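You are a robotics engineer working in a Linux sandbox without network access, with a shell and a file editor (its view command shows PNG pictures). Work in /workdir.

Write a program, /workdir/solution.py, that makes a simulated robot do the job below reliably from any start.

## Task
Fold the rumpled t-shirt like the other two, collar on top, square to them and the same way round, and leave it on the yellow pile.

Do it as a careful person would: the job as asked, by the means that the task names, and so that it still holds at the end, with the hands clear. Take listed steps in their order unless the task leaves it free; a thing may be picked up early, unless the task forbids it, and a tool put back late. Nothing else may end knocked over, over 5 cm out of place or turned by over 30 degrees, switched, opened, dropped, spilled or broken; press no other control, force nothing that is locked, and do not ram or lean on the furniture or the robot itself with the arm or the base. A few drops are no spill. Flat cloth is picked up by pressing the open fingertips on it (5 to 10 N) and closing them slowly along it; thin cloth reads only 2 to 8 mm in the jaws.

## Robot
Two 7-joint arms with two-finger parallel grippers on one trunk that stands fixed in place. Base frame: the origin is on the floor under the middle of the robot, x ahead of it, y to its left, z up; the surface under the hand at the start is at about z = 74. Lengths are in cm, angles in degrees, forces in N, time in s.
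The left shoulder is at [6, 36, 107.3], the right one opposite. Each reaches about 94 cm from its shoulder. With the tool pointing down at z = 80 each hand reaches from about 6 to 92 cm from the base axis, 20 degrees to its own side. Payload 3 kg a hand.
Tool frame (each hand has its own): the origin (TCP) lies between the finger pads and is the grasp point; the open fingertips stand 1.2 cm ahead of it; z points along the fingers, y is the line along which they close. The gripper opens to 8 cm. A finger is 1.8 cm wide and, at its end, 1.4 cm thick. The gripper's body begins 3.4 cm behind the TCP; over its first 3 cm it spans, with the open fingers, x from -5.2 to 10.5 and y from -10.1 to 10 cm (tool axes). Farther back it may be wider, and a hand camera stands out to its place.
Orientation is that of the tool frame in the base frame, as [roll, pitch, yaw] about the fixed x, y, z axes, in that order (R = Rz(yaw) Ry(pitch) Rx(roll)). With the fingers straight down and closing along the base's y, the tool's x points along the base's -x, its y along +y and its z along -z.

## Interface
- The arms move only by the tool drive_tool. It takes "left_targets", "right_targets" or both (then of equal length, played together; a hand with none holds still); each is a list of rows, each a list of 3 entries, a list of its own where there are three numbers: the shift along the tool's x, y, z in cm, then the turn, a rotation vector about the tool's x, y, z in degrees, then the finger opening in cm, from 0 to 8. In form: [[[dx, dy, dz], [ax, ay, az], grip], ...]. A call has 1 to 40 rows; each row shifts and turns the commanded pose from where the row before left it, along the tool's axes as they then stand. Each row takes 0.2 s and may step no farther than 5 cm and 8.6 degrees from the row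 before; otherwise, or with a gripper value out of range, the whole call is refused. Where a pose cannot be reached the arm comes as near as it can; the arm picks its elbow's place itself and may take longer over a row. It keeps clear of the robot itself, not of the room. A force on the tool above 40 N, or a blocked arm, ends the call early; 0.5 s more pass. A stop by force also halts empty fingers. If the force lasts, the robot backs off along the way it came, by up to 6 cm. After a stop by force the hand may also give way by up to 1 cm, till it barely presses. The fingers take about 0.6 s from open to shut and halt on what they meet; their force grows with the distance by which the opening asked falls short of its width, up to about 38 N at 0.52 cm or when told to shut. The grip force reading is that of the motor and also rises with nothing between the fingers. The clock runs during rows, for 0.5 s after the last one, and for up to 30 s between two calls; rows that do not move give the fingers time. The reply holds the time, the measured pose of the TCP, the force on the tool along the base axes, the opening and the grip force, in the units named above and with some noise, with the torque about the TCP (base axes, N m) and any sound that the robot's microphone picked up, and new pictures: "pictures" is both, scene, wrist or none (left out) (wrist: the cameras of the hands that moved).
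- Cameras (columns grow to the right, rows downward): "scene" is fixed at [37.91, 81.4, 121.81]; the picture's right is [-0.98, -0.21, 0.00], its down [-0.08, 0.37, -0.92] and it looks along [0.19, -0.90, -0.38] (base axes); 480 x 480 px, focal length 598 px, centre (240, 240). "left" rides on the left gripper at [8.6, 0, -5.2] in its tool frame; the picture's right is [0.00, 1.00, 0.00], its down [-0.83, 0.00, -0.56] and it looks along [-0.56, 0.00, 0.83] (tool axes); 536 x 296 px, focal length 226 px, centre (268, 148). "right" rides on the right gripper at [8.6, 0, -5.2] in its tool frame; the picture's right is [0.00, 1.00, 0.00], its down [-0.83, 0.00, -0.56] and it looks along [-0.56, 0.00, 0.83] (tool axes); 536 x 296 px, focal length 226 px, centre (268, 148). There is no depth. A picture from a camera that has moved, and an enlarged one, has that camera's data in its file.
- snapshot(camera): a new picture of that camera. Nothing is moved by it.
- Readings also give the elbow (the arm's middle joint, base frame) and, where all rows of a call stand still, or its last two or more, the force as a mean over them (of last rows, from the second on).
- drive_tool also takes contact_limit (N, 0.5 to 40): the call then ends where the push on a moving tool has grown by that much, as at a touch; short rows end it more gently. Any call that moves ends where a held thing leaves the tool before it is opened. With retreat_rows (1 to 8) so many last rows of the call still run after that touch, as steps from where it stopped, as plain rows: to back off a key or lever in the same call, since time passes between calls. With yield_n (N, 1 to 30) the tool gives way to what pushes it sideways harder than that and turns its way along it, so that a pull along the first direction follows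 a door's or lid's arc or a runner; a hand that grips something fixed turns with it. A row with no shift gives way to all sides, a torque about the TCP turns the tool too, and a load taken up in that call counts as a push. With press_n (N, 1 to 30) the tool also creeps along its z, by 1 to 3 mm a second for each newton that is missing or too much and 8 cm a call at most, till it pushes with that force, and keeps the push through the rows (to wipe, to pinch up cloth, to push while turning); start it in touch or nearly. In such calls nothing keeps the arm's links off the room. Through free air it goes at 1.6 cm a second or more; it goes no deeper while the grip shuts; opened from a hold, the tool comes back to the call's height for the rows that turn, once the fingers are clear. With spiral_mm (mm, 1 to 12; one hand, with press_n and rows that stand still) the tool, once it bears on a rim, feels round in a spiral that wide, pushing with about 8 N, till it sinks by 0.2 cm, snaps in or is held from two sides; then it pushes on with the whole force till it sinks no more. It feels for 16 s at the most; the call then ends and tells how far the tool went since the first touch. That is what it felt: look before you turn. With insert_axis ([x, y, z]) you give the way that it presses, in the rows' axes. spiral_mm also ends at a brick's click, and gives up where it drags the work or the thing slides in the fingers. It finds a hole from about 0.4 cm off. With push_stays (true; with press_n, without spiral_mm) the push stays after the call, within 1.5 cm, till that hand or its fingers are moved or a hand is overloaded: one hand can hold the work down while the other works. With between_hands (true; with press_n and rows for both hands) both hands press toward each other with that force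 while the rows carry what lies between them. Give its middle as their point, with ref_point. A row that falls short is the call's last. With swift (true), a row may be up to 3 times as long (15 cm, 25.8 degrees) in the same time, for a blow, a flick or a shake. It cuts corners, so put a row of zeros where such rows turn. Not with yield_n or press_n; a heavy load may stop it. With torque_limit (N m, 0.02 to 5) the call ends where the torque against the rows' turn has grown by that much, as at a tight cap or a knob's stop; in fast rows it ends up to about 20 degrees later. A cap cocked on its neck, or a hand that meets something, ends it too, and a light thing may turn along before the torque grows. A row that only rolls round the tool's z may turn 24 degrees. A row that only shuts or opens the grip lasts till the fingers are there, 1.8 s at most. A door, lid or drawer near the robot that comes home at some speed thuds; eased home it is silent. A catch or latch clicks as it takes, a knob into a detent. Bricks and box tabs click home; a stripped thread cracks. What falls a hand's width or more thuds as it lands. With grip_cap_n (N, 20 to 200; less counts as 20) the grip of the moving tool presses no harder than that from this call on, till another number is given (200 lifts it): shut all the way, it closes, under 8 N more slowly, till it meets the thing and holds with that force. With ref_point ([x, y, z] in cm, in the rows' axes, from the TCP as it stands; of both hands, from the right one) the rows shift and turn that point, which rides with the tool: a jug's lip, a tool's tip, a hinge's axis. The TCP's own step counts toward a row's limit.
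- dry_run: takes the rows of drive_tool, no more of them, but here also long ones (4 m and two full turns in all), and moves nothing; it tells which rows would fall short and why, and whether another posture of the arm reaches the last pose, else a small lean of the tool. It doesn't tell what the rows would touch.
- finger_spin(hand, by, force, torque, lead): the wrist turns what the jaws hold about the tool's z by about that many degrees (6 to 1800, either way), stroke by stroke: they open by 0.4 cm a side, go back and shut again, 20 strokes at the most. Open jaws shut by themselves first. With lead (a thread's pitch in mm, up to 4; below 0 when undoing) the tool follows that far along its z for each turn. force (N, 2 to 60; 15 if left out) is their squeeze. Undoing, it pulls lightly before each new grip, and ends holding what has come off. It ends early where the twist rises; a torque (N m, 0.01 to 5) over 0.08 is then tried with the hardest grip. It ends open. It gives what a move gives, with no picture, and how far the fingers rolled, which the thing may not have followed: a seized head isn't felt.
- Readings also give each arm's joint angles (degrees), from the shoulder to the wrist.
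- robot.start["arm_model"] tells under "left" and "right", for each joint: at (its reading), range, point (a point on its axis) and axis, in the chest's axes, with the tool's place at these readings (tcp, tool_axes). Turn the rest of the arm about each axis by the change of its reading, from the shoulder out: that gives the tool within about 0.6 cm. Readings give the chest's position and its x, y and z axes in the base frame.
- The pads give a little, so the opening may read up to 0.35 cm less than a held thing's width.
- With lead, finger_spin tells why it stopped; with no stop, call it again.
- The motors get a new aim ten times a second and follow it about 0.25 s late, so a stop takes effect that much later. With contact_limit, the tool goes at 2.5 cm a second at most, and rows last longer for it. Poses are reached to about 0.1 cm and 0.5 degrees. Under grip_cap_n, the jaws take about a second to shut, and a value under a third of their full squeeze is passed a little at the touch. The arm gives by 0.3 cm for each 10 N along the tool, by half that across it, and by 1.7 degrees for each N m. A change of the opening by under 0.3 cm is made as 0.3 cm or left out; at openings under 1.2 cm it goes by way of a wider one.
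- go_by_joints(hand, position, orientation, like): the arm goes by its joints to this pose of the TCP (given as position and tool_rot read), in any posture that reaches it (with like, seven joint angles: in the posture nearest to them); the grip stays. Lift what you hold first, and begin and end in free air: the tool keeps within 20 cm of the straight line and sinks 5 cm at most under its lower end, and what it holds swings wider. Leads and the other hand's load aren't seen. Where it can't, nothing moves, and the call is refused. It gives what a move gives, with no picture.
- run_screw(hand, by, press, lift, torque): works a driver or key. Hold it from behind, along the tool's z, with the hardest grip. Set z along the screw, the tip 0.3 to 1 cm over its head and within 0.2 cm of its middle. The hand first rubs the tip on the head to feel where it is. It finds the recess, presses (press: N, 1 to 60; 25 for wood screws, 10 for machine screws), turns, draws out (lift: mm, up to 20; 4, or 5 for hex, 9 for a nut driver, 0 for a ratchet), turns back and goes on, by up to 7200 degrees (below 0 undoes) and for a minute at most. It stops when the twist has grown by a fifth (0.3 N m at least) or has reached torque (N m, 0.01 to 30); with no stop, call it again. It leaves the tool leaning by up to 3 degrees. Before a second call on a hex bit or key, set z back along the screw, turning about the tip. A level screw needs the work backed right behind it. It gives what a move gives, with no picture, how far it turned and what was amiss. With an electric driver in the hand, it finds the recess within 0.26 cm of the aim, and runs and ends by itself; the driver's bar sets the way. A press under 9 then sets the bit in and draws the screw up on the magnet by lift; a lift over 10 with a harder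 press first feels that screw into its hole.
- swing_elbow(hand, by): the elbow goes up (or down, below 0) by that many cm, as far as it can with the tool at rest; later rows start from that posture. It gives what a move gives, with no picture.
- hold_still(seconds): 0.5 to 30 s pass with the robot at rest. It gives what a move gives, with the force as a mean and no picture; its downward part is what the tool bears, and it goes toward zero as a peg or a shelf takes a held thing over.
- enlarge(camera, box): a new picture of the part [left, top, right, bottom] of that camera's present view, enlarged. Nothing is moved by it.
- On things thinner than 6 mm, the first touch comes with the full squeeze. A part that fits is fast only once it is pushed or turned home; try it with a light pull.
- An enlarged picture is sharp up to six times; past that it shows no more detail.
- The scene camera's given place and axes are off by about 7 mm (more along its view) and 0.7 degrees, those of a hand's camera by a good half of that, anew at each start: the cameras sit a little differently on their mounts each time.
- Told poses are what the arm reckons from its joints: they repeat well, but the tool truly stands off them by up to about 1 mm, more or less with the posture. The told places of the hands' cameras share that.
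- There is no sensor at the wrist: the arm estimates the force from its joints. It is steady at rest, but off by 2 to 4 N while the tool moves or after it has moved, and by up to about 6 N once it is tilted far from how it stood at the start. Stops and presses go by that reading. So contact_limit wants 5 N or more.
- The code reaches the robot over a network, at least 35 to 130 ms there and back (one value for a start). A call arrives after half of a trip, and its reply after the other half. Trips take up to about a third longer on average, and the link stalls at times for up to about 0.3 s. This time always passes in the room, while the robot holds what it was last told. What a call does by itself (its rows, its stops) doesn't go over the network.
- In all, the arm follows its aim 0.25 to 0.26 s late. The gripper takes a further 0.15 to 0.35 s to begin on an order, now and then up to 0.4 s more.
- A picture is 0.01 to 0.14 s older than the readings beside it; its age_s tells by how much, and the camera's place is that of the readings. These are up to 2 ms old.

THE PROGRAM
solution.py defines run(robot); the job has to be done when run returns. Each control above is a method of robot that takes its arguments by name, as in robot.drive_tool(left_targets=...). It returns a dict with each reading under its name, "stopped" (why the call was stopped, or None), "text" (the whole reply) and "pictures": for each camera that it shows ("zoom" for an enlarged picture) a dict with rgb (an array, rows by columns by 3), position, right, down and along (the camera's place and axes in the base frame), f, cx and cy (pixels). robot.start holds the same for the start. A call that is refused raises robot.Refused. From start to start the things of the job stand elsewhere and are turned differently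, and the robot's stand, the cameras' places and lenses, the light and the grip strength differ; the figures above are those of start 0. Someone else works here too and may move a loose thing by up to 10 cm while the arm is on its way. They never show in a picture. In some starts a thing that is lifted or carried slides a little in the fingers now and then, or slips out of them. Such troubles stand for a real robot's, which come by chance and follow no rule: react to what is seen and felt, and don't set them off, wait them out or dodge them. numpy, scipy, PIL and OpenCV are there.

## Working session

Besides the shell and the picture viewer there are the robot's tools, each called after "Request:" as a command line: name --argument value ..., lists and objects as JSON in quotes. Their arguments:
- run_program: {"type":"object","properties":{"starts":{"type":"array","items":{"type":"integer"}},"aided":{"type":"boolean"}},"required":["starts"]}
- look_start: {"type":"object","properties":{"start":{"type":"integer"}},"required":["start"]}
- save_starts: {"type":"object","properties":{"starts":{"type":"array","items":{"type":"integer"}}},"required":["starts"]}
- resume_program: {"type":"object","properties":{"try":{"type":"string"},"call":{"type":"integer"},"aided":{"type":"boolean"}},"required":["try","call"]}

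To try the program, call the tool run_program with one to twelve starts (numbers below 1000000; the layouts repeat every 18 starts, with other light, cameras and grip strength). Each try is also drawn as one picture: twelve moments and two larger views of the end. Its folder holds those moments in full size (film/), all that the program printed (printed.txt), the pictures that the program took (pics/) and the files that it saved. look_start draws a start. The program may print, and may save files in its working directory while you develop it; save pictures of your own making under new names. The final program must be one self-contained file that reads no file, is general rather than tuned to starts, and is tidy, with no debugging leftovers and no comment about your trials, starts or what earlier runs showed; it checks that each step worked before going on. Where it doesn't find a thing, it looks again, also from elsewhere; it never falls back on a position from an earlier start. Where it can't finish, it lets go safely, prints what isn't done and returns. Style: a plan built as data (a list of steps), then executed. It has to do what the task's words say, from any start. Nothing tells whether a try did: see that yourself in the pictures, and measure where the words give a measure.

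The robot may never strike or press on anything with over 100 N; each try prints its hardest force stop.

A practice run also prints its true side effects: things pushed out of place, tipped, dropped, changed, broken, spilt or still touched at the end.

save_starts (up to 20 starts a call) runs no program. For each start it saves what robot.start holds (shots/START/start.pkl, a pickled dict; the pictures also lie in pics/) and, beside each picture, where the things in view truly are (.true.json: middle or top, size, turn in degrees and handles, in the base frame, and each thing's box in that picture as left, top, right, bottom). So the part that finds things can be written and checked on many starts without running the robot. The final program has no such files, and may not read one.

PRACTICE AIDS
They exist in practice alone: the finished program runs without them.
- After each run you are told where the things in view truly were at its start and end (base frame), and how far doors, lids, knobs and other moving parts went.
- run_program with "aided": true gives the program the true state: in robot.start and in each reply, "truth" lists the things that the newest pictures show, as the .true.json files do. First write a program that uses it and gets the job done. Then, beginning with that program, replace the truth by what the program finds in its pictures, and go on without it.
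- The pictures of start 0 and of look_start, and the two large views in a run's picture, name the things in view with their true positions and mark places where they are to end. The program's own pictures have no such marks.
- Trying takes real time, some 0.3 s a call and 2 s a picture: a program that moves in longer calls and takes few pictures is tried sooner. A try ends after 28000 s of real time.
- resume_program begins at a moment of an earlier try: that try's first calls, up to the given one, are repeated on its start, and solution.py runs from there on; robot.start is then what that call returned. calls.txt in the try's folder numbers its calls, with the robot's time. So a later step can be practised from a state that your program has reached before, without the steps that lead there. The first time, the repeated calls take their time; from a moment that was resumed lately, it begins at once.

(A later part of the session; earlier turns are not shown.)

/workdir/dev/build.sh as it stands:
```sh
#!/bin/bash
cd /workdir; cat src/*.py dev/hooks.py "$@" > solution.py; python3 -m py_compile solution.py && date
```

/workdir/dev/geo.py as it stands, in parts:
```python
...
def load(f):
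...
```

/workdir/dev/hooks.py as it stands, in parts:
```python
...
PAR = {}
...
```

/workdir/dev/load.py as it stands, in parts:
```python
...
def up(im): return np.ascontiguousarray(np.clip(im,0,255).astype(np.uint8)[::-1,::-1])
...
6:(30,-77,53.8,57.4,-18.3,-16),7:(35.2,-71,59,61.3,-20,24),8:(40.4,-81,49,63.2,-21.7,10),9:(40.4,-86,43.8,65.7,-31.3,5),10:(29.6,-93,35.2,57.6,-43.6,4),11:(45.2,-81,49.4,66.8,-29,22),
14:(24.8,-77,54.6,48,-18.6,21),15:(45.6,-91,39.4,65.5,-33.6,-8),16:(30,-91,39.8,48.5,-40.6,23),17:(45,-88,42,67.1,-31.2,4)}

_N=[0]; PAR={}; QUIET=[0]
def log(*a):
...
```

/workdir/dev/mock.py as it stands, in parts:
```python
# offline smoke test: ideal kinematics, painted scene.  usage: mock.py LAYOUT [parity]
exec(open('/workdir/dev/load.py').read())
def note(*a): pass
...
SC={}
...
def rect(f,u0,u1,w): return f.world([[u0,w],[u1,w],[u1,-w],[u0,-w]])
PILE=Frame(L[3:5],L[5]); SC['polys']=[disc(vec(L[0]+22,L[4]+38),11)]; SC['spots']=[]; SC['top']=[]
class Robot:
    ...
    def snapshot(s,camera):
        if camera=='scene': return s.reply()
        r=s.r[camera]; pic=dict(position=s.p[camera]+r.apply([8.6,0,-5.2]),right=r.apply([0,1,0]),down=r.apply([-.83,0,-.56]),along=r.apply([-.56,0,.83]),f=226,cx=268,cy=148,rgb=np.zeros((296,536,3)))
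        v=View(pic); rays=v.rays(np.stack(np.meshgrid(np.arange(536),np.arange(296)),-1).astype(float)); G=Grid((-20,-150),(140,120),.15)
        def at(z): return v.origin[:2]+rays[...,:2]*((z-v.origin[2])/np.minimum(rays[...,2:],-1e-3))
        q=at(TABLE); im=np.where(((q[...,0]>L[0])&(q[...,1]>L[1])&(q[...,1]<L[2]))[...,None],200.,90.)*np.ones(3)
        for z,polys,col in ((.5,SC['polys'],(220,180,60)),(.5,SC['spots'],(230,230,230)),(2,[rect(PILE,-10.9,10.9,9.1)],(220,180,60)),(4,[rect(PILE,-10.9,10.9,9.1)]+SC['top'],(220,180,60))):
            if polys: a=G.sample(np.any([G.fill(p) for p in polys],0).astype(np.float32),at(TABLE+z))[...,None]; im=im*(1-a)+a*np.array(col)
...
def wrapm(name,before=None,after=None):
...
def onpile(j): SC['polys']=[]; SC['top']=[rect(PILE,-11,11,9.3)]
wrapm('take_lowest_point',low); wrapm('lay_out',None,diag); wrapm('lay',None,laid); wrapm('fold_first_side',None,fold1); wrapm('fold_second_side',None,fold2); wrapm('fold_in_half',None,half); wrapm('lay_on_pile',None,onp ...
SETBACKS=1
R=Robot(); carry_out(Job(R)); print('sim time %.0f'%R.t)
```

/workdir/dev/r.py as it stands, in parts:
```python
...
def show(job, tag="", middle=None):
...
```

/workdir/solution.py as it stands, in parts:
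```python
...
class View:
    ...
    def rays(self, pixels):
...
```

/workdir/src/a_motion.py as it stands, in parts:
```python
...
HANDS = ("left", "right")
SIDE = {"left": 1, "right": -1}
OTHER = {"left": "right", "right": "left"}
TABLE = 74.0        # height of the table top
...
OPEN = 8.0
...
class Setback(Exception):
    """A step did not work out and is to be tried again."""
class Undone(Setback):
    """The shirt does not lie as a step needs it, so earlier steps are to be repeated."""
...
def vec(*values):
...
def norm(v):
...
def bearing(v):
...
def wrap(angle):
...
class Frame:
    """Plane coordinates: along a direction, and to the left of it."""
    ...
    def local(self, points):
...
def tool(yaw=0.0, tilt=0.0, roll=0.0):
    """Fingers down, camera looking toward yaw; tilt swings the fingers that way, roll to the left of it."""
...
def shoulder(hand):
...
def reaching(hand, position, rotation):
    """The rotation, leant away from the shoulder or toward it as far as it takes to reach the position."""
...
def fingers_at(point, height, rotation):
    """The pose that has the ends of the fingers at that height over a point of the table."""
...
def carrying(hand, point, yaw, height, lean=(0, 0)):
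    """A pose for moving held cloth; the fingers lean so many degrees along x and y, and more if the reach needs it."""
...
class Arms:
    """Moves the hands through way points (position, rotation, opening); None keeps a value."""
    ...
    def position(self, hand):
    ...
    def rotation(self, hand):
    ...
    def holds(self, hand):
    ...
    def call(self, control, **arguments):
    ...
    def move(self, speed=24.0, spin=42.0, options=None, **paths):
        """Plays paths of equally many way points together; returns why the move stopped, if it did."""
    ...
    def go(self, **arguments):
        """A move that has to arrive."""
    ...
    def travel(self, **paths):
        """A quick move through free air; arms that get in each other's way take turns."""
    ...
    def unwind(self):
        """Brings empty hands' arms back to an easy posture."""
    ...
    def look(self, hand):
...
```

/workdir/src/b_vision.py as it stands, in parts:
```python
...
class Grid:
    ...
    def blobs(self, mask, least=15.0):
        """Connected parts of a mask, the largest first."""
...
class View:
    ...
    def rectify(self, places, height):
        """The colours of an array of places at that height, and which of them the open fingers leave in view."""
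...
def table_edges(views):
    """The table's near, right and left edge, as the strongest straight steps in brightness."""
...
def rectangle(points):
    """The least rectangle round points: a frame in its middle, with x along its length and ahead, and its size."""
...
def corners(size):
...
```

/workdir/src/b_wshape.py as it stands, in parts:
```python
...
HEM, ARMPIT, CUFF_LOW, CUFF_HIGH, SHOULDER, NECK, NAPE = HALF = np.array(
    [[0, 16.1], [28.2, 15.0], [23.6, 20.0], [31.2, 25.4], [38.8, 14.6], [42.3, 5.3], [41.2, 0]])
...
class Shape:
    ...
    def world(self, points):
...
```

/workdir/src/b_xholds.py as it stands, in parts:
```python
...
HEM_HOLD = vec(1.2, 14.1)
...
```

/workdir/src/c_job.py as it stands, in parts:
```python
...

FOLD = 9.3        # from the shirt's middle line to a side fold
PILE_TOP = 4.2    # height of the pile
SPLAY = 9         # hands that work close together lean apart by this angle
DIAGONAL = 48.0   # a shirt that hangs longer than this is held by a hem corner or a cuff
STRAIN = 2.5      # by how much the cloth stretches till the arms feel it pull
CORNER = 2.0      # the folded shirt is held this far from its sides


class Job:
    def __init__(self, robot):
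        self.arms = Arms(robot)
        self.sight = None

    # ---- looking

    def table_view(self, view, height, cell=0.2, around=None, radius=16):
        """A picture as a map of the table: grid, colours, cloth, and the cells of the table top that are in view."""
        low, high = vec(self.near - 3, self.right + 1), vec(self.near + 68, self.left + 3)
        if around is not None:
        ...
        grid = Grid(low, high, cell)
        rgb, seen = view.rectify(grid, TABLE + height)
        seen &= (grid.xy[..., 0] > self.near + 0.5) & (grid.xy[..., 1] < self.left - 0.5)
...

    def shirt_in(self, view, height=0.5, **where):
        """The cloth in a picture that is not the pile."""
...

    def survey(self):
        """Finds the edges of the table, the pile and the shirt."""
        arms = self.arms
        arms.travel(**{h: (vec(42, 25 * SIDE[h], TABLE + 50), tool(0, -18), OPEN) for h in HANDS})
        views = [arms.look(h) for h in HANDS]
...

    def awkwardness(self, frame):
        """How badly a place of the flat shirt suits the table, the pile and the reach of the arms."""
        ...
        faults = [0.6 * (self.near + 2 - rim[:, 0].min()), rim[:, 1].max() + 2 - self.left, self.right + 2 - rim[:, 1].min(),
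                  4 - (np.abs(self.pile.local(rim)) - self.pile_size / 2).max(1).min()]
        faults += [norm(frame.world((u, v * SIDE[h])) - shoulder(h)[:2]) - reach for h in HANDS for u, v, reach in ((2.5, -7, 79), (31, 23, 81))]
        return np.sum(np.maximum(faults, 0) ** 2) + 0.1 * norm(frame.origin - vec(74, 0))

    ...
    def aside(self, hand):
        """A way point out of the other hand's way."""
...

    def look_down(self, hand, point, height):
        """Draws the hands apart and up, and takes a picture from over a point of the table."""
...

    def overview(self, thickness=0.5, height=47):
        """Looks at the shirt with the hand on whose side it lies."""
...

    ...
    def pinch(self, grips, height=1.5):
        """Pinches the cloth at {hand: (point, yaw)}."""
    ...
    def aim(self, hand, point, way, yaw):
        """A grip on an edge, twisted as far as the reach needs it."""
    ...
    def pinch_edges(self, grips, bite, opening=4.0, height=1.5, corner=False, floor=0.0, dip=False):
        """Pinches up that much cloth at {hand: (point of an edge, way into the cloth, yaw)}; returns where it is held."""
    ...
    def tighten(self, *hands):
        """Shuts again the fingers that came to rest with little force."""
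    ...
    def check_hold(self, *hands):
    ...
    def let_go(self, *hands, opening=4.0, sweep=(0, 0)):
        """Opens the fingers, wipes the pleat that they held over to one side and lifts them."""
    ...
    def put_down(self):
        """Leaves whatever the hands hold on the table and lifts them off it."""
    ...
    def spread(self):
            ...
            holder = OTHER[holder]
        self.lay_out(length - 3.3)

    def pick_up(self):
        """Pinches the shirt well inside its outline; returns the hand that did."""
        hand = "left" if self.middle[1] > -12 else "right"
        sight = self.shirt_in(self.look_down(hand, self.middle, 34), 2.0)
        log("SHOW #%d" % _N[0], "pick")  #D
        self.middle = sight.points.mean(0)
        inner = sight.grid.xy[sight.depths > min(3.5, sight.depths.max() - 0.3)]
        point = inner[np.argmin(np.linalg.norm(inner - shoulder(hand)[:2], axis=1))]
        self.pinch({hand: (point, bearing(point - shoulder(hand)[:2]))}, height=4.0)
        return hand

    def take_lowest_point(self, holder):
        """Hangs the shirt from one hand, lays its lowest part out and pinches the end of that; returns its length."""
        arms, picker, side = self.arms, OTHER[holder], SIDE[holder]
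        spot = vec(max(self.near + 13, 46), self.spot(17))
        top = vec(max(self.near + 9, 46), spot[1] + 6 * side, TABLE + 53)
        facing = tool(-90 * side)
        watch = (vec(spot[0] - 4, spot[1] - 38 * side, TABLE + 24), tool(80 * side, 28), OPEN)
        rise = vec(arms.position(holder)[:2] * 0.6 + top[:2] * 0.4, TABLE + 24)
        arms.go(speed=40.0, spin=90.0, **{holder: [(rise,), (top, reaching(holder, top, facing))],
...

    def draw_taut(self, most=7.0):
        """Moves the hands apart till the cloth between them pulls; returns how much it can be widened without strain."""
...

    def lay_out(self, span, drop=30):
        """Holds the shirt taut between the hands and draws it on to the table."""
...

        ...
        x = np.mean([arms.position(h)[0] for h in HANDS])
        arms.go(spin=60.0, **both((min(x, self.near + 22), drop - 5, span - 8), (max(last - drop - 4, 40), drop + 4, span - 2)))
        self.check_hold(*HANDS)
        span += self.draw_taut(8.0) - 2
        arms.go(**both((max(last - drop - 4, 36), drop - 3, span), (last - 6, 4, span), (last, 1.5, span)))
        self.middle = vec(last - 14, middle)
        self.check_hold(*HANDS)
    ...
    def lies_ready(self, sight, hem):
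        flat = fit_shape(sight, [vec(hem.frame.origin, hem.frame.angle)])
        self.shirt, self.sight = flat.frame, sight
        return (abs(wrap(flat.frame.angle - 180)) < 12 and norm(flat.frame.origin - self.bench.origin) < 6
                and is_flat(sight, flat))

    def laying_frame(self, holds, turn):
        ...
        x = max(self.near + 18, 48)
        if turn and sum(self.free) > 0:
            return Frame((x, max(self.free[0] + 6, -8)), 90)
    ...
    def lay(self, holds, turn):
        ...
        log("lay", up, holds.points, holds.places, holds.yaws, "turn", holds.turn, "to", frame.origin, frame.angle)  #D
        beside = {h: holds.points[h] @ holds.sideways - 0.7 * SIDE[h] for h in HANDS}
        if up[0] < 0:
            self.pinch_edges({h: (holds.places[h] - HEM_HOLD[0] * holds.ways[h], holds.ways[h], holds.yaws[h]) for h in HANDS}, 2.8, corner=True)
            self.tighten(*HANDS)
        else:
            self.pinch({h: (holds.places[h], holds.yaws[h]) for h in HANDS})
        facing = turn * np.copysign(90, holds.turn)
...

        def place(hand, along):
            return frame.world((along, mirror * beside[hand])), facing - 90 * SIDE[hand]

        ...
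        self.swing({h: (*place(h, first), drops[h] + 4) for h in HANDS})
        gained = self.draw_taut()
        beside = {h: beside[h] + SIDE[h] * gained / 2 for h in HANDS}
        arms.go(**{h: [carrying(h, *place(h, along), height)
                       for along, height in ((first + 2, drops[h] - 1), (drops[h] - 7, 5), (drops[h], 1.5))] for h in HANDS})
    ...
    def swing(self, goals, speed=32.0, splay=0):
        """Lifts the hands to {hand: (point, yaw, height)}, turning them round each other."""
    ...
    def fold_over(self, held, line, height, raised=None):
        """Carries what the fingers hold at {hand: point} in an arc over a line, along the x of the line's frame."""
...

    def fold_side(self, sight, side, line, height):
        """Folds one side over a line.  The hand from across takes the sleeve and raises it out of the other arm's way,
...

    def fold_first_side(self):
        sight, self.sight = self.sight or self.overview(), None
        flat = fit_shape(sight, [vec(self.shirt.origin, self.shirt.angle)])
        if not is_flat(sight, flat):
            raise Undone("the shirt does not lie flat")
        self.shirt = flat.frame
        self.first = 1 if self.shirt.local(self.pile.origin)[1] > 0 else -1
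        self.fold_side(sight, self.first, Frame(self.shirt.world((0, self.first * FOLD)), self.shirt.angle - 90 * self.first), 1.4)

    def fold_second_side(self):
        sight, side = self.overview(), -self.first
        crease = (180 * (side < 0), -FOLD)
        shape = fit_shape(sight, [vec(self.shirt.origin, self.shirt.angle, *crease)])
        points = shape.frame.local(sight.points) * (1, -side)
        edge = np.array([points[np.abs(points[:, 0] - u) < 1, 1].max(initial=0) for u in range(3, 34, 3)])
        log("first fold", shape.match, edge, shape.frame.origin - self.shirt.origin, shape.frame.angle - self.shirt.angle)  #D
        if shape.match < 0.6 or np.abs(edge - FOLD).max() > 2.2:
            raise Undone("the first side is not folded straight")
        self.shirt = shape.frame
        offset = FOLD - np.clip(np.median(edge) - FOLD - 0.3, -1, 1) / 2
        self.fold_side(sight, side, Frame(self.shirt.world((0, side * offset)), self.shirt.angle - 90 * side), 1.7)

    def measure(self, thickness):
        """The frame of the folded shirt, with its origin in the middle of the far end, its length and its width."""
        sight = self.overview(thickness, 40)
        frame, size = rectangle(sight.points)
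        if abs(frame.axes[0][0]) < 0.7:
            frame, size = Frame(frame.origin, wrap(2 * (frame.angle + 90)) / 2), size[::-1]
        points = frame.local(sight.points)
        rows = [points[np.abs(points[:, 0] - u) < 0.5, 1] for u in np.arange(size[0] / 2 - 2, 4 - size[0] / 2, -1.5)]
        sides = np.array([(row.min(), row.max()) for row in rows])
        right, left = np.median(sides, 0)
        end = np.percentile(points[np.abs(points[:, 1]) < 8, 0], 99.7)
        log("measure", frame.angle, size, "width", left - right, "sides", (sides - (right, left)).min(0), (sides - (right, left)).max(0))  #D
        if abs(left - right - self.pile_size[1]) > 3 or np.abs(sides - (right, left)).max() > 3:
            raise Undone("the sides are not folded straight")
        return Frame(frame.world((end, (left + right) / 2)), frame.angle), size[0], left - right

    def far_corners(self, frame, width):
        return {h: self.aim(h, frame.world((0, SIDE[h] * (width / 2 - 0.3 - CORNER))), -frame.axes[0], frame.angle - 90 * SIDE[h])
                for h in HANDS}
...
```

```bash
cd /workdir && python3 - <<'E'
p='/workdir/src/c_job.py'; s=open(p).read()
def between(a,b,new):
    global s
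    i=s.index(a); j=s.index(b,i) if b else len(s); s=s[:i]+new+s[j:]
def rep(a,b):
    global s
    assert s.count(a)==1,(a,s.count(a)); s=s.replace(a,b)

between('FOLD = 9.3','    # ---- looking','''PILE_TOP = 4.2    # height of the pile
SPLAY = 9         # hands that work close together lean apart by this angle
DIAGONAL = 48.0   # a shirt that hangs longer than this is held by a hem corner and a cuff
CORNER = 2.0      # the shirt is held this far from its sides
BULGE = 0.65      # a fold stands out this far beyond its line
HIGH_REACH = 92.0  # from a shoulder to the leaning fingers, at the height of the shoulder
LOW_REACH = 86.0   # the same just over the pile


class Job:
    def __init__(self, robot):
        self.arms = Arms(robot)
        self.pile = self.pile_size = None
        self.pile_shift = 0.0

''')
rep("view.rectify(grid, TABLE + height)","view.rectify(grid.xy, TABLE + height)")
between('    def survey(self):','    def awkwardness','''    def pile_distance(self, points):
        return (np.abs(self.pile.local(points)) - self.pile_size / 2).max(-1)

    def survey(self):
        """Finds the edges of the table, the pile and the shirt, from further places if one of them does not show."""
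        self.return_pile()
        for x, y in ((42, 25), (38, 42), (47, 14)):
            self.withdraw({h: (vec(x, y * SIDE[h], TABLE + 50), tool(0, -18), OPEN) for h in HANDS})
            views = [self.arms.look(h) for h in HANDS]
            self.near, self.right, self.left = table_edges(views)
            (grid, _, left, seen_left), (_, _, right, seen_right) = (self.table_view(view, 3.0, 0.3) for view in views)
            cloth = np.where(seen_left & ((grid.xy[..., 1] > 0) | ~seen_right), left, right)
            bare = self.tell_pile([grid.xy[blob] for blob in grid.blobs(cloth, 200)], grid.cell)
            loose = grid.blobs(cloth & (self.pile_distance(grid.xy) > 3), 80) if self.pile else []
            if loose:
                break
        if not self.pile:
            raise Setback("no pile was seen")
        self.middle = grid.xy[loose[0]].mean(0) if loose else self.pile.origin
        if loose and bare:
            self.find_pile()
        edge = self.pile.world(corners(self.pile_size))[:, 1]
        self.away = 1 if min(self.left, 45) - edge.max() > edge.min() - max(self.right, -45) else -1
        self.free = (edge.max(), self.left) if self.away > 0 else (self.right, edge.min())
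        self.bench = min((Frame((x, y), 180) for x in np.arange(self.near + 33, self.near + 48) for y in np.arange(*self.free)),
                         key=self.awkwardness)
        log("survey", self.near, self.right, self.left, self.pile.origin, self.pile.angle, self.pile_size, self.middle, "bench", self.bench.origin)  #D

    def tell_pile(self, pieces, cell):
        """Takes a square piece of cloth for the pile, near its former place if it had one; returns whether there is one."""
        for points in pieces:
            frame, size = rectangle(points)
            known = self.pile and norm(frame.origin - self.pile.origin) < 15 and np.abs(size - self.pile_size).max() < 2.5
            if len(points) * cell ** 2 > 0.87 * np.prod(size) and (known or not self.pile):
                self.pile, self.pile_size = frame, size
                return True
        return False

    def look_at_pile(self, height, beside=0):
        """A close picture of the pile, and the places that it covers at that height."""
        view = self.look_down("right" if self.pile.origin[1] < 0 else "left", self.pile.origin + vec(0, beside), 32)
        grid, _, cloth, _ = self.table_view(view, height, 0.15, self.pile.origin, 28)
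        log("PILE #%d" % _N[0])  #D
        pieces = [grid.xy[blob] for blob in grid.blobs(cloth, 150)]
        if not pieces:
            raise Undone("the pile is not where it was")
        return view, min(pieces, key=lambda points: norm(points.mean(0) - self.pile.origin))

    def find_pile(self):
        """Measures the bare pile; the x of its frame points to the collar."""
        for beside in (0, 0, 6, -6):
            view, points = self.look_at_pile(3.0, beside)
            frame, size = rectangle(points)
            moved, self.pile = norm(frame.origin - self.pile.origin), frame
            for end in (frame, Frame(frame.origin, wrap(frame.angle + 180))):
                collar = find_collar(view, end, 3.2)
                if collar is not None and moved < 4 and np.abs(size - self.pile_size).max() < 2.5:
                    self.pile, self.pile_size, self.collar = end, size, collar
                    log("pile", end.origin, end.angle, size, collar)  #D
                    return
        raise Undone("the collar of the pile was not seen")

''')
rep("4 - (np.abs(self.pile.local(rim)) - self.pile_size / 2).max(1).min()]","4 - self.pile_distance(rim).min()]")
rep("((2.5, -7, 79), (31, 23, 81))","((2.5, -7, 80.5), (31, 23, 81))")
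between('    def look_down(','    def overview','''    def withdraw(self, goals):
        """Draws the empty hands apart, back and up, and then to {hand: way point}."""
        arms, paths = self.arms, {}
        for hand, goal in goals.items():
            x, y, z = arms.position(hand)
            clear = vec(min(x - 3, 58), y + 10 * SIDE[hand], max(z, TABLE + 22))
            paths[hand] = [(clear, reaching(hand, clear, arms.rotation(hand)), OPEN), goal] if z < TABLE + 30 else [(None,), goal]
        arms.travel(**paths)
        arms.unwind()

    def look_down(self, hand, point, height):
        """Takes a picture from over a point of the table."""
        place = vec(min(point[0] - 8, self.near + 18, 52), point[1], TABLE + height)
        self.withdraw({hand: (place, reaching(hand, place, tool(0, -16)), OPEN), OTHER[hand]: self.aside(OTHER[hand])})
        return self.arms.look(hand)

''')
between('    def pick_up(self):','    def take_lowest_point','''    def pick_up(self):
        """Pinches the shirt well inside its outline, or lifts it off the pile; returns the hand that did."""
        hand = "left" if self.middle[1] > -12 else "right"
        on_pile = self.pile_distance(self.middle) < 0
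        if on_pile:
            point, height = self.middle, PILE_TOP + 6.0
        else:
            sight = self.shirt_in(self.look_down(hand, self.middle, 34), 2.0)
            log("SHOW #%d" % _N[0], "pick")  #D
            self.middle = sight.points.mean(0)
            inner = sight.grid.xy[sight.depths > min(3.5, sight.depths.max() - 0.3)]
            point, height = inner[np.argmin(np.linalg.norm(inner - shoulder(hand)[:2], axis=1))], 4.0
        self.pinch({hand: (point, bearing(point - shoulder(hand)[:2]))}, height)
        if self.pile_distance(point) < 15:
            self.arms.go(**{hand: carrying(hand, point, bearing(point - shoulder(hand)[:2]), 30)})
        return hand

''')
rep("rise = vec(arms.position(holder)[:2] * 0.6 + top[:2] * 0.4, TABLE + 24)","rise = vec(arms.position(holder)[:2] * 0.6 + top[:2] * 0.4, max(TABLE + 24, arms.position(holder)[2]))")
between('    def draw_taut(','    def lay_out(','')
rep("self.lay_out(length - 3.3)","self.lay_out(length - 1.5)")
rep('''        arms.go(spin=60.0, **both((min(x, self.near + 22), drop - 5, span - 8), (max(last - drop - 4, 40), drop + 4, span - 2)))
        self.check_hold(*HANDS)
        span += self.draw_taut(8.0) - 2
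        arms.go(**both((max(last - drop - 4, 36), drop - 3, span), (last - 6, 4, span), (last, 1.5, span)))
''','''        arms.go(spin=60.0, **both((min(x, self.near + 22), drop - 5, span - 10), (max(last - drop - 4, 40), drop + 4, span)))
        self.check_hold(*HANDS)
        arms.go(**both((max(last - drop - 4, 36), drop - 3, span), (last - 6, 4, span), (last, 1.5, span - 1)))
''')
rep("        if turn and sum(self.free) > 0:","        if turn and self.away > 0:")
between('        beside = {h: holds.points[h] @ holds.sideways - 0.7','        if up[0] < 0:\n            self.pinch_edges','''        beside = {h: holds.points[h] @ holds.sideways + 1.5 * SIDE[h] for h in HANDS}
''')
rep('''            self.tighten(*HANDS)
        else:''','''            self.tighten(*HANDS)
            beside = {h: SIDE[h] * min(HEM_HOLD[1] + 0.8, (beside["left"] - beside["right"]) / 2 + 1.0) for h in HANDS}
        else:''')
rep('''
        def place(hand, along):''','''        tracks = [(drops[h] + along, mirror * beside[h]) for h in HANDS for along in range(-12, 5, 2)]
        while self.pile_distance(frame.world(tracks)).min() < 5:
            frame.origin[1] += 0.5 * self.away

        def place(hand, along):''')
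rep('''        gained = self.draw_taut()
        beside = {h: beside[h] + SIDE[h] * gained / 2 for h in HANDS}
''','')
rep('''    def fold_side(self, sight, side, line, height):''','''    def fold_side(self, side, line, height):''')
rep('''        arms = self.arms
        points = self.shirt.local(sight.points[sight''','''        arms, sight = self.arms, self.sight
        points = self.shirt.local(sight.points[sight''')
between('    def fold_first_side(self):',None,'''    def fold_first_side(self):
        self.first = 1 if self.shirt.local(self.pile.origin)[1] > 0 else -1
        self.half_width = self.pile_size[1] / 2 - 0.2
        line = Frame(self.shirt.world((0, self.first * (self.half_width - BULGE))), self.shirt.angle - 90 * self.first)
        self.fold_side(self.first, line, 1.4)

    def check_first_side(self):
        """Checks that the first fold is straight, and draws the line for the second one parallel to it."""
        self.sight = self.overview()
        u, v = (self.shirt.local(self.sight.points) * (1, self.first)).T
        along = np.arange(3, 34, 3)
        excess = np.array([v[np.abs(u - a) < 1].max(initial=0) for a in along]) - self.half_width
        slope, start = np.polyfit(along, excess, 1)
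        log("first fold", excess, "other side", v[(u > 3) & (u < 20)].min(initial=0))  #D
        if np.abs(excess).max() > 2.2 or np.abs(excess - start - slope * along).max() > 1.2 or v[u < 20].min() > -12:
            raise Undone("the first side is not folded straight")
        offset = BULGE - self.half_width + (start + slope * along[-1]) / 2
        self.line = Frame(self.shirt.world((along[-1], self.first * offset)), self.shirt.angle + self.first * (90 + bearing((1, slope))))

    def fold_second_side(self):
        self.fold_side(-self.first, self.line, 1.7)

    def measure(self, thickness, shortest, longest, slack):
        """Checks the size of the folded shirt and that its sides are straight; its frame gets the middle of the far end."""
        sight = self.overview(thickness, 40)
        frame, size = rectangle(sight.points)
        if abs(frame.axes[0][0]) < 0.7:
            frame, size = Frame(frame.origin, wrap(2 * (frame.angle + 90)) / 2), size[::-1]
        points = frame.local(sight.points)
        rows = [points[np.abs(points[:, 0] - u) < 0.5, 1] for u in np.arange(size[0] / 2 - 2, 4 - size[0] / 2, -1.5)]
        sides = np.array([(row.min(), row.max()) for row in rows])
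        right, left = np.median(sides, 0)
        end = np.percentile(points[np.abs(points[:, 1]) < 8, 0], 99.7)
        self.folded, self.width = Frame(frame.world((end, (left + right) / 2)), frame.angle), left - right
        log("measure", frame.angle, size, "width", left - right, "sides", (sides - (right, left)).min(0), (sides - (right, left)).max(0))  #D
        if abs(self.width - self.pile_size[1]) > 2 or np.abs(sides - (right, left)).max() > slack:
            raise Undone("the sides are not folded straight")
        if not min(shortest, self.folded.origin[0] - self.near - 3) < size[0] < longest:
            raise Undone("the folded shirt has not the right length")

    def check_strip(self):
        self.measure(0.6, NECK[0] - 2.5, NECK[0] + 5, 2.5)

    def far_corners(self):
        frame = self.folded
        return {h: self.aim(h, frame.world((0, SIDE[h] * (self.width / 2 - 0.3 - CORNER))), -frame.axes[0], frame.angle - 90 * SIDE[h])
                for h in HANDS}

    def fold_in_half(self):
        """Folds the hem over to the collar."""
        held = self.pinch_edges(self.far_corners(), 3.0, 4.4, 2.0, corner=True, dip=True)
        line = Frame(self.folded.world((self.pile_size[0] - NECK[0], 0)), self.folded.angle + 180)
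        self.middle = line.world((8, 0))
        self.fold_over(held, line, 2.8)

    def check_packet(self):
        self.measure(1.5, self.pile_size[0] - 2, self.pile_size[0] + 3, 1.6)

    # ---- stacking

    def hanging_place(self, shift=0):
        """Where both hands can hang the shirt over the collar of the pile, were that shifted to its left; or None."""

        def reached(along, beside, reach):
            return all(norm(self.pile.world((along, shift + beside + SIDE[h] * self.width * 0.42)) - shoulder(h)[:2]) < reach for h in HANDS)

        best = vec(self.pile_size[0] / 2 - 0.5, 0)
        places = [best + step for step in itertools.product(np.arange(-2, 0.1, 0.5), np.arange(-4, 4.1, 0.5))]
        places = [place for place in places if reached(*place, HIGH_REACH) and reached(2 - best[0], 0, LOW_REACH)]
        return min(places, key=lambda place: norm(place - best), default=None)

    def slide_pile(self, shift, tilt):
        """Pushes the pile to its left with the open fingers low on its side."""
        hand, way = "right" if self.pile.origin[1] < 0 else "left", self.pile.axes[1] * np.sign(shift)
        side = self.pile.origin - way * (self.pile_size[1] / 2 + 0.8)

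        def pose(along, height):
            return *fingers_at(side + way * along, height, tool(bearing(-way), -tilt)), OPEN

        self.withdraw({hand: pose(-4, 18), OTHER[hand]: self.aside(OTHER[hand])})
        self.arms.go(**{hand: pose(-4, 1.1)})
        self.arms.move(speed=8.0, **{hand: pose(abs(shift), 1.1)})
        pushed = max(0, (self.arms.position(hand) - pose(0, 1.1)[0])[:2] @ way)
        self.pile.origin += way * pushed
        self.pile_shift += np.sign(shift) * pushed
        self.arms.go(**{hand: [pose(pushed - 4, 1.5), pose(pushed - 5, 14)]})

    def fetch_pile(self):
        """Slides the pile toward the middle if it lies beyond the reach of one hand."""
        self.find_pile()
        if self.hanging_place() is None:
            shifts = [shift for shift in self.away * np.arange(32) if self.hanging_place(shift) is not None]
            if not shifts:
                raise Setback("the hands cannot lay the shirt the way that the pile lies")
            self.slide_pile(shifts[0] + 1.5 * self.away, 0)
            self.fetch_pile()

    def return_pile(self):
        if abs(self.pile_shift) > 2:
            self.slide_pile(-self.pile_shift, 43)

    def lay_on_pile(self):
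        """Lifts the shirt by its fold, which turns it over, and draws it on to the pile from the collar end."""
        arms, pile, half = self.arms, self.pile, self.pile_size[0] / 2
        along, beside = self.hanging_place()
        held = self.pinch_edges(self.far_corners(), 3.3, 4.6, 3.0, corner=True, dip=True)
        gap, drop = norm(held["left"] - held["right"]), 2 * half - 1.0

        def hold(hand, frame, along, beside, height):
            """Off the middle line the shirt is held aslant, so that its collar stays on that line."""
            point = frame.world((along, beside + SIDE[hand] * gap / 2))
            return point, frame.angle - 90 * SIDE[hand], height - SIDE[hand] * beside * gap / 2 / drop

        def both(frame, *stations):
            return {h: [carrying(h, *hold(h, frame, *station), -SIDE[h] * SPLAY * frame.axes[1]) for station in stations] for h in HANDS}

        arms.go(**both(Frame((held["left"] + held["right"]) / 2, self.folded.angle), (-2, 0, 10), (-4, 0, drop + 8)))
        self.swing({h: hold(h, pile, along, beside, PILE_TOP + drop + 4) for h in HANDS}, 24.0, SPLAY)
        arms.call("snapshot", camera="scene"); log("PEEK #%d" % _N[0], "hang", along, beside)  #D
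        arms.go(speed=15.0, **both(pile, (along, beside, PILE_TOP + drop + 0.5), (along - 2.5, beside * 0.9, PILE_TOP + drop - 2.5),
                                   (6.5 - half, 0, PILE_TOP + 6), (2.6 - half, 0, PILE_TOP + 2.3)))
        self.check_hold(*HANDS)
        self.let_go(*HANDS, opening=4.6, sweep=-2.5 * pile.axes[0])

    def inspect(self):
        """Looks from over both sides whether the shirt lies square on the pile, with its own collar showing."""
        collars, overhangs = [], []
        for side in (1, -1):
            view, points = self.look_at_pile(PILE_TOP + 2, 8 * side)
            collars.append(find_collar(view, self.pile, PILE_TOP + 2.5))
            beyond = self.pile.local(points) * (-1, side) - self.pile_size / 2
            overhangs += [beyond[:, 1].max(), beyond[beyond[:, 1] > -self.pile_size[1] / 2, 0].max()]
        log("SHOW #%d" % _N[0], "end", "left, near, right, near", np.array(overhangs), collars, self.collar)  #D
        self.arms.call("snapshot", camera="scene"); log("PEEK #%d" % _N[0], "end")  #D
        if PAR.get("no_retry"): return  #D
        if any(collar is None for collar in collars) or collars[0][1] - collars[1][1] > 0.9:
            raise Undone("the collar of the shirt does not show on top")
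        if max(overhangs) > 2.3 or np.abs(np.mean(collars, 0) - self.collar).max() > 2.3:
            raise Undone("the shirt does not lie square on the pile")


# (what is to be done, how, the step to go on from if it does not work out)
PLAN = [
    ("find the shirt and the pile", Job.survey, Job.survey),
    ("spread the shirt", Job.spread, Job.spread),
    ("lay it flat, face down", Job.lay_flat, Job.lay_flat),
    ("fold one side in", Job.fold_first_side, Job.lay_flat),
    ("check that fold", Job.check_first_side, Job.check_first_side),
    ("fold the other side in", Job.fold_second_side, Job.check_first_side),
    ("check the width", Job.check_strip, Job.check_strip),
    ("fold it in half", Job.fold_in_half, Job.check_strip),
    ("check the size", Job.check_packet, Job.check_packet),
    ("have the pile within reach", Job.fetch_pile, Job.check_packet),
    ("lay the shirt on the pile", Job.lay_on_pile, Job.check_packet),
    ("check how it lies", Job.inspect, Job.inspect),
    ("have the pile in its place", Job.return_pile, Job.return_pile),
]
SETBACKS = 14


def carry_out(job, index=0):
    actions = [action for _, action, _ in PLAN]
    setbacks = 0
    while index < len(PLAN):
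        name, action, again = PLAN[index]
        log("STEP", name, "#%d" % _N[0], job.arms.state["clock"])  #D
        if job.arms.state["clock"] > PAR["until"] + 130 * (index >= 3): return print("time")  #D
        try:
            action(job)
            index += 1
        except Setback as setback:
            log("SETBACK", "#%d" % _N[0], repr(setback))  #D
            job.put_down()
            setbacks += 1
            if setbacks > SETBACKS:
                print(f"Not done: {', '.join(step[0] for step in PLAN[index:])} ({setback}).")
                return
            index = 0 if isinstance(setback, Undone) else actions.index(again)
''')
rep('''        self.shirt, self.sight = flat.frame, sight
''','''        self.shirt, self.sight = flat.frame, sight
        log("ready?", flat.frame.origin - self.bench.origin, wrap(flat.frame.angle - 180), "neck", [self.shirt.local(t["neck"][:2]) for t in self.arms.state.get("truth") or [] if "neck" in t])  #D
''')
open(p,'w').write(s)

# mock
m=open('/workdir/dev/mock.py').read()
m=m.replace("rays=v.rays(np.stack(np.meshgrid(np.arange(536),np.arange(296)),-1).astype(float))","rays=np.dstack([(np.stack(np.meshgrid(np.arange(536),np.arange(296)),-1)-v.centre)/v.focal,np.ones((296,536))])@v.axes")
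m=m.replace("-FOLD)","-9.1)").replace(",9.3)",",9.1)").replace("20,43,","20.5,42.7,")
m=m.replace("(4,[rect(PILE,-10.9,10.9,9.1)]+SC['top'],(220,180,60))","(3.2,[rect(PILE,-10.9,10.9,9.1)],(220,180,60)),(6.5,SC['top'],(220,180,60))")
m=m.replace("SETBACKS=1","""def slid(j,shift,tilt):
    PILE.origin+=PILE.axes[1]*shift
    if SC['top']: onpile(j)
wrapm('slide_pile',None,slid)
def find_collar(view,frame,h): return vec(4.1,0) if abs(wrap(frame.angle-PILE.angle))<90 else None
SETBACKS=1""")
open('/workdir/dev/mock.py','w').write(m)
l=open('/workdir/dev/load.py').read()
l=l.replace("14:(24.8","12:(30,-86,50,51.6,-31.2,6),13:(32,-88,46,55.9,-35.1,3),14:(24.8")
open('/workdir/dev/load.py','w').write(l)
E
python3 dev/mock.py 3 2>&1 | grep -v "^ *\(hem\|print\|edge\|PEEK\|SHOW #[0-9]* [0-9]\)" | cut -c1-200
```

```text
STEP find the shirt and the pile #0 0
Traceback (most recent call last):
  File "/workdir/dev/mock.py", line 81, in <module>
    R=Robot(); carry_out(Job(R)); print('sim time %.0f'%R.t)
               ~~~~~~~~~^^^^^^^^
  File "/workdir/src/c_job.py", line 617, in carry_out
    action(job)
    ~~~~~~^^^^^
  File "/workdir/src/c_job.py", line 63, in survey
    self.find_pile()
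    ~~~~~~~~~~~~~~^^
  File "/workdir/src/c_job.py", line 94, in find_pile
    view, points = self.look_at_pile(3.0, beside)
                   ~~~~~~~~~~~~~~~~~^^^^^^^^^^^^^
  File "/workdir/src/c_job.py", line 83, in look_at_pile
    view = self.look_down("right" if self.pile.origin[1] < 0 else "left", self.pile.origin + vec(0, beside), 32)
  File "/workdir/src/c_job.py", line 135, in look_down
    self.withdraw({hand: (place, reaching(hand, place, tool(0, -16)), OPEN), OTHER[hand]: self.aside(OTHER[hand])})
                                                                                          ~~~~~~~~~~^^^^^^^^^^^^^
  File "/workdir/src/c_job.py", line 120, in aside
    return vec(61, self.spot(20) + 40 * SIDE[hand], TABLE + 21), tool(), OPEN
                   ~~~~~~~~~^^^^
  File "/workdir/src/c_job.py", line 115, in spot
    low, high = self.free[0] + margin, self.free[1] - margin
                ^^^^^^^^^
AttributeError: 'Job' object has no attribute 'free'
```

```bash
cd /workdir && python3 - <<'E'
p='/workdir/src/c_job.py'; s=open(p).read()
def rep(a,b):
    global s
    assert s.count(a)==1,(a,s.count(a)); s=s.replace(a,b)
rep('''        if loose and bare:
            self.find_pile()
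        edge''','''        edge''')
rep('''        self.bench = min(''','''        if loose and bare:
            self.find_pile()
        self.bench = min(''')
open(p,'w').write(s)
E
python3 dev/mock.py 3 2>&1 | grep -v "^ *\(hem\|print\|edge\|PEEK\|SHOW #[0-9]* [0-9]\)" | cut -c1-200; for l in 0 1 2 4 5 6 7 8 9 10 11 12 13 14 15 16 17; do (echo "L$l $(Q=1 python3 dev/mock.py $l 2>&1 | cut -c1-200)") & done; wait
```

```text
STEP find the shirt and the pile #0 0
PILE #0
pile [ 56.5 -65.6] 23.91 [22.1 18.5] [4.1 0. ]
survey 35.60 -95.00 9.00 [ 56.5 -65.6] 23.91 [22.1 18.5] [ 56.8 -27.5] bench [ 75.6 -15.2]
STEP spread the shirt #0 3.00
SHOW #0 pick
length 49.00
LOW #0
length 49.00
LOW #0
STEP lay it flat, face down #0 38.60
shape hem None None up None
fit 1.00 crease 45.99 -4.48 angle 45.62
lay [1. 0.] {'left': array([39.1,  8.6]), 'right': array([ 30.8, -22.3])} {'left': array([60.3,  1.7]), 'right': array([ 45.6, -26.7])} {'left': -132.39646260615973, 'right': 47.60353739384029} turn -
shape hem [ 40.6 -15.2] 0 up False
ready? [-35.   0.] -179.96 neck []
fit 1.00 crease 0 80.00 angle 0.04
lay [ 0. -1.] {'left': array([  2. , -14.7]), 'right': array([ 30.8, -22.3])} {'left': array([ 42.6, -29.9]), 'right': array([ 71.4, -37.5])} {'left': 0.04087778254308281, 'right': -179.95912221745692
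shape hem [53.4  4.8] 272 up False
ready? [-22.   20.1] 89.92 neck []
lay [-1.  0.] {'left': array([  0.5, -13.9]), 'right': array([ 1.5, 14. ])} {'left': array([39.5,  3.8]), 'right': array([67.4,  3.8])} {'left': 2.0000000000000107, 'right': -178.0} turn 89.99 to [ 33
shape hem [ 75.4 -15.2] 180 up False
ready? [-0.1  0. ] -0.01 neck []
flat? [100. 100. 100.] [71.8 68.2]
STEP fold one side in #0 95.50
fold side 1 [ 73.8 -31.2] [ 44.7 -40.4]
STEP check that fold #0 116.40
first fold [-0.  -0.  -0.  -0.  -0.2 -0.  -0.  -0.  -0.  -0.  -0. ] other side -16.00
STEP fold the other side in #0 119.70
fold side -1 [73.8  0.8] [47.9  7.8]
STEP check the width #0 138.80
measure 0.00 [39.2 18. ] width 18.00 sides [-0. -0.] [0. 0.]
STEP fold it in half #0 141.90
STEP check the size #0 155.90
measure 0.00 [18.4 17.8] width 17.60 sides [-0.2  0. ] [0. 0.]
STEP have the pile within reach #0 158.00
PILE #0
pile [ 56.5 -65.6] 23.88 [22.1 18.5] [4.1 0. ]
PILE #0
pile [ 47.8 -45.9] 24.09 [22.1 18.5] [4.1 0. ]
STEP lay the shirt on the pile #0 170.20
STEP check how it lies #0 187.60
PILE #0
PILE #0
SHOW #0 end left, near, right, near [ 0.4  0.1 -0.   0.6] [array([4.1, 0. ]), array([4.1, 0. ])] [4.1 0. ]
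STEP have the pile in its place #0 191.20
sim time 200
L14 sim time 160
L9 sim time 161
L8 sim time 162
L1 sim time 180
L13 sim time 180
L7 sim time 181
L10 sim time 180
L16 sim time 179
L12 sim time 180
L2 sim time 194
L11 sim time 181
L5 sim time 179
L6 sim time 195
L15 sim time 198
L4 sim time 197
L0 sim time 196
L17 sim time 198
```

```bash
cd /workdir && cat > dev/e15.py <<'E'
def run(robot):
    PAR.update(until=999)
    try:
        job = Job(robot); job.survey(); job.width = 18.2
        def truth():
            log("TRUTH", [(t["centre"], t["yaw"]) for t in job.arms.state["truth"] if "centre" in t and "yaw" in t])
        truth(); log("place", job.hanging_place())
        if job.hanging_place() is None:
            job.fetch_pile(); truth(); log("place", job.hanging_place(), job.pile_shift)
            job.return_pile(); job.find_pile(); truth()
    except Exception:
        log(traceback.format_exc())
E
dev/build.sh dev/e15.py
```

```text
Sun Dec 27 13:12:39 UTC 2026
```

Request:
run_program --starts '[3,7,10,11,12,13,15,17]' --aided true

```text
start 3: the program ran to its end; ended at 38 s after 22 calls; force stops 1, the hardest at 40 N; side effects: smocks was pushed out of place; picture: runs/029_start3/film.png
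truly, at the start (base frame, cm): yellow pile top [57.1, -65.8, 78.0], turned -65.0 degrees; yellow t-shirt middle [67.7, -5.4, 76.2], its own corners (two of the hem, then the upper outer ends) [[72.1, -2.0, 74.3], [67.4, -6.1, 74.2], [63.2, -0.1, 74.1], [74.5, -15.7, 74.1]], the middle of its top edge [64.0, -9.8, 74.2], 22% lying open
truly, at the end (base frame, cm): yellow pile top [47.4, -46.5, 78.0], turned -61.0 degrees; yellow t-shirt middle [67.7, -5.4, 76.2], its own corners (two of the hem, then the upper outer ends) [[72.1, -2.0, 74.3], [67.4, -6.1, 74.2], [63.2, -0.1, 74.1], [74.5, -15.7, 74.1]], the middle of its top edge [64.0, -9.8, 74.2], 22% lying open; yellow pile middle [47.2, -47.2, 77.1], turned -60.0 degrees; folded yellow t-shirt middle [48.1, -47.1, 75.0], turned -62.0 degrees

start 7: the program ran to its end; ended at 4 s after 5 calls; force stops 0; side effects: none; picture: runs/029_start7/film.png
truly, at the start (base frame, cm): yellow pile top [61.6, -19.3, 78.0], turned -67.0 degrees; yellow t-shirt middle [74.5, 48.4, 76.2], its own corners (two of the hem, then the upper outer ends) [[79.4, 51.0, 74.3], [74.1, 47.8, 74.2], [70.9, 54.5, 74.1], [79.4, 37.1, 74.1]], the middle of its top edge [70.1, 44.7, 74.2], 22% lying open; yellow pile middle [61.3, -20.0, 77.1], turned -66.0 degrees; folded yellow t-shirt middle [62.1, -19.3, 75.0], turned -69.0 degrees
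truly, at the end (base frame, cm): yellow pile top [61.6, -19.3, 78.0], turned -67.0 degrees; yellow t-shirt middle [74.5, 48.4, 76.2], its own corners (two of the hem, then the upper outer ends) [[79.4, 51.0, 74.3], [74.1, 47.8, 74.2], [70.9, 54.5, 74.1], [79.4, 37.1, 74.1]], the middle of its top edge [70.1, 44.7, 74.2], 22% lying open; yellow pile middle [61.3, -20.0, 77.1], turned -66.0 degrees; folded yellow t-shirt middle [62.1, -19.3, 75.0], turned -69.0 degrees

start 10: the program ran to its end; ended at 4 s after 5 calls; force stops 0; side effects: none; picture: runs/029_start10/film.png
truly, at the start (base frame, cm): yellow pile top [58.1, -43.1, 78.0], turned -87.0 degrees; yellow t-shirt middle [67.7, 16.2, 76.2], its own corners (two of the hem, then the upper outer ends) [[73.3, 16.5, 74.3], [67.1, 15.9, 74.2], [67.0, 23.2, 74.1], [67.4, 3.9, 74.2]], the middle of its top edge [62.1, 14.7, 74.2], 22% lying open; yellow pile middle [57.6, -43.6, 77.1], turned -86.0 degrees; folded yellow t-shirt middle [58.9, -43.0, 75.0], turned -89.0 degrees
truly, at the end (base frame, cm): yellow pile top [58.1, -43.1, 78.0], turned -87.0 degrees; yellow t-shirt middle [67.7, 16.2, 76.2], its own corners (two of the hem, then the upper outer ends) [[73.3, 16.5, 74.3], [67.1, 15.9, 74.2], [67.0, 23.2, 74.1], [67.4, 3.9, 74.2]], the middle of its top edge [62.1, 14.7, 74.2], 22% lying open; yellow pile middle [57.6, -43.6, 77.1], turned -86.0 degrees; folded yellow t-shirt middle [58.9, -43.0, 75.0], turned -89.0 degrees

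start 11: the program ran to its end; ended at 4 s after 5 calls; force stops 0; side effects: none; picture: runs/029_start11/film.png
truly, at the start (base frame, cm): yellow pile top [67.1, -28.4, 78.0], turned -70.0 degrees; yellow t-shirt middle [81.7, 33.6, 76.2], its own corners (two of the hem, then the upper outer ends) [[86.7, 36.0, 74.3], [81.3, 33.0, 74.2], [78.3, 39.8, 74.1], [86.3, 22.2, 74.1]], the middle of its top edge [77.2, 30.0, 74.2], 22% lying open; yellow pile middle [66.8, -29.0, 77.1], turned -68.0 degrees; folded yellow t-shirt middle [67.6, -28.1, 75.0], turned -71.0 degrees
truly, at the end (base frame, cm): yellow pile top [67.1, -28.4, 78.0], turned -70.0 degrees; yellow t-shirt middle [81.7, 33.6, 76.2], its own corners (two of the hem, then the upper outer ends) [[86.7, 36.0, 74.3], [81.3, 33.0, 74.2], [78.3, 39.8, 74.1], [86.3, 22.2, 74.1]], the middle of its top edge [77.2, 30.0, 74.2], 22% lying open; yellow pile middle [66.8, -29.0, 77.1], turned -68.0 degrees; folded yellow t-shirt middle [67.6, -28.1, 75.0], turned -71.0 degrees

start 12: the program ran to its end; ended at 5 s after 5 calls; force stops 0; side effects: none; picture: runs/029_start12/film.png
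truly, at the start (base frame, cm): yellow pile top [51.6, -31.2, 78.0], turned -84.0 degrees; yellow t-shirt middle [71.5, 33.3, 76.2], its own corners (two of the hem, then the upper outer ends) [[76.1, 36.4, 74.3], [71.1, 32.7, 74.2], [67.3, 39.0, 74.1], [77.5, 22.6, 74.2]], the middle of its top edge [67.4, 29.2, 74.2], 22% lying open; yellow pile middle [51.1, -31.8, 77.1], turned -83.0 degrees; folded yellow t-shirt middle [52.3, -30.8, 75.0], turned -86.0 degrees
truly, at the end (base frame, cm): yellow pile top [51.6, -31.2, 78.0], turned -84.0 degrees; yellow t-shirt middle [71.5, 33.3, 76.2], its own corners (two of the hem, then the upper outer ends) [[76.1, 36.4, 74.3], [71.1, 32.7, 74.2], [67.3, 39.0, 74.1], [77.5, 22.6, 74.2]], the middle of its top edge [67.4, 29.2, 74.2], 22% lying open; yellow pile middle [51.1, -31.8, 77.1], turned -83.0 degrees; folded yellow t-shirt middle [52.3, -30.8, 75.0], turned -86.0 degrees

start 13: the program ran to its end; ended at 8 s after 9 calls; force stops 0; side effects: none; picture: runs/029_start13/film.png
truly, at the start (base frame, cm): yellow pile top [55.9, -35.1, 78.0], turned -87.0 degrees; yellow t-shirt middle [73.8, 32.0, 76.2], its own corners (two of the hem, then the upper outer ends) [[78.5, 35.0, 74.3], [73.4, 31.4, 74.2], [69.7, 37.7, 74.1], [79.7, 21.2, 74.2]], the middle of its top edge [69.7, 27.9, 74.2], 22% lying open; yellow pile middle [55.4, -35.6, 77.1], turned -86.0 degrees; folded yellow t-shirt middle [56.7, -34.9, 75.0], turned -88.0 degrees
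truly, at the end (base frame, cm): yellow pile top [55.9, -35.1, 78.0], turned -87.0 degrees; yellow t-shirt middle [73.8, 32.0, 76.2], its own corners (two of the hem, then the upper outer ends) [[78.5, 35.0, 74.3], [73.4, 31.4, 74.2], [69.7, 37.7, 74.1], [79.7, 21.2, 74.2]], the middle of its top edge [69.7, 27.9, 74.2], 22% lying open; yellow pile middle [55.4, -35.6, 77.1], turned -86.0 degrees; folded yellow t-shirt middle [56.7, -34.9, 75.0], turned -88.0 degrees

start 15: the program ran to its end; ended at 6 s after 5 calls; force stops 0; side effects: none; picture: runs/029_start15/film.png
truly, at the start (base frame, cm): yellow pile top [66.1, -33.2, 78.0], turned -99.0 degrees; yellow t-shirt middle [81.4, 20.5, 76.2], its own corners (two of the hem, then the upper outer ends) [[86.7, 22.1, 74.3], [80.9, 20.0, 74.2], [78.9, 27.1, 74.1], [84.2, 8.5, 74.1]], the middle of its top edge [76.3, 17.6, 74.2], 22% lying open; yellow pile middle [65.5, -33.6, 77.1], turned -98.0 degrees; folded yellow t-shirt middle [66.5, -34.0, 75.0], turned -100.0 degrees
truly, at the end (base frame, cm): yellow pile top [66.1, -33.2, 78.0], turned -99.0 degrees; yellow t-shirt middle [81.4, 20.5, 76.2], its own corners (two of the hem, then the upper outer ends) [[86.7, 22.1, 74.3], [80.9, 20.0, 74.2], [78.9, 27.1, 74.1], [84.2, 8.5, 74.1]], the middle of its top edge [76.3, 17.6, 74.2], 22% lying open; yellow pile middle [65.5, -33.6, 77.1], turned -98.0 degrees; folded yellow t-shirt middle [66.5, -34.0, 75.0], turned -100.0 degrees

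start 17: the program ran to its end; ended at 5 s after 5 calls; force stops 0; side effects: none; picture: runs/029_start17/film.png
truly, at the start (base frame, cm): yellow pile top [67.6, -30.8, 78.0], turned -88.0 degrees; yellow t-shirt middle [76.8, 22.6, 76.2], its own corners (two of the hem, then the upper outer ends) [[82.1, 24.4, 74.3], [76.4, 22.1, 74.2], [74.3, 29.2, 74.1], [79.9, 10.7, 74.2]], the middle of its top edge [71.9, 19.7, 74.2], 22% lying open; yellow pile middle [67.1, -31.2, 77.1], turned -86.0 degrees; folded yellow t-shirt middle [68.4, -30.6, 75.0], turned -89.0 degrees
truly, at the end (base frame, cm): yellow pile top [67.6, -30.8, 78.0], turned -88.0 degrees; yellow t-shirt middle [76.8, 22.6, 76.2], its own corners (two of the hem, then the upper outer ends) [[82.1, 24.4, 74.3], [76.4, 22.1, 74.2], [74.3, 29.2, 74.1], [79.9, 10.7, 74.2]], the middle of its top edge [71.9, 19.7, 74.2], 22% lying open; yellow pile middle [67.1, -31.2, 77.1], turned -86.0 degrees; folded yellow t-shirt middle [68.4, -30.6, 75.0], turned -89.0 degrees
```

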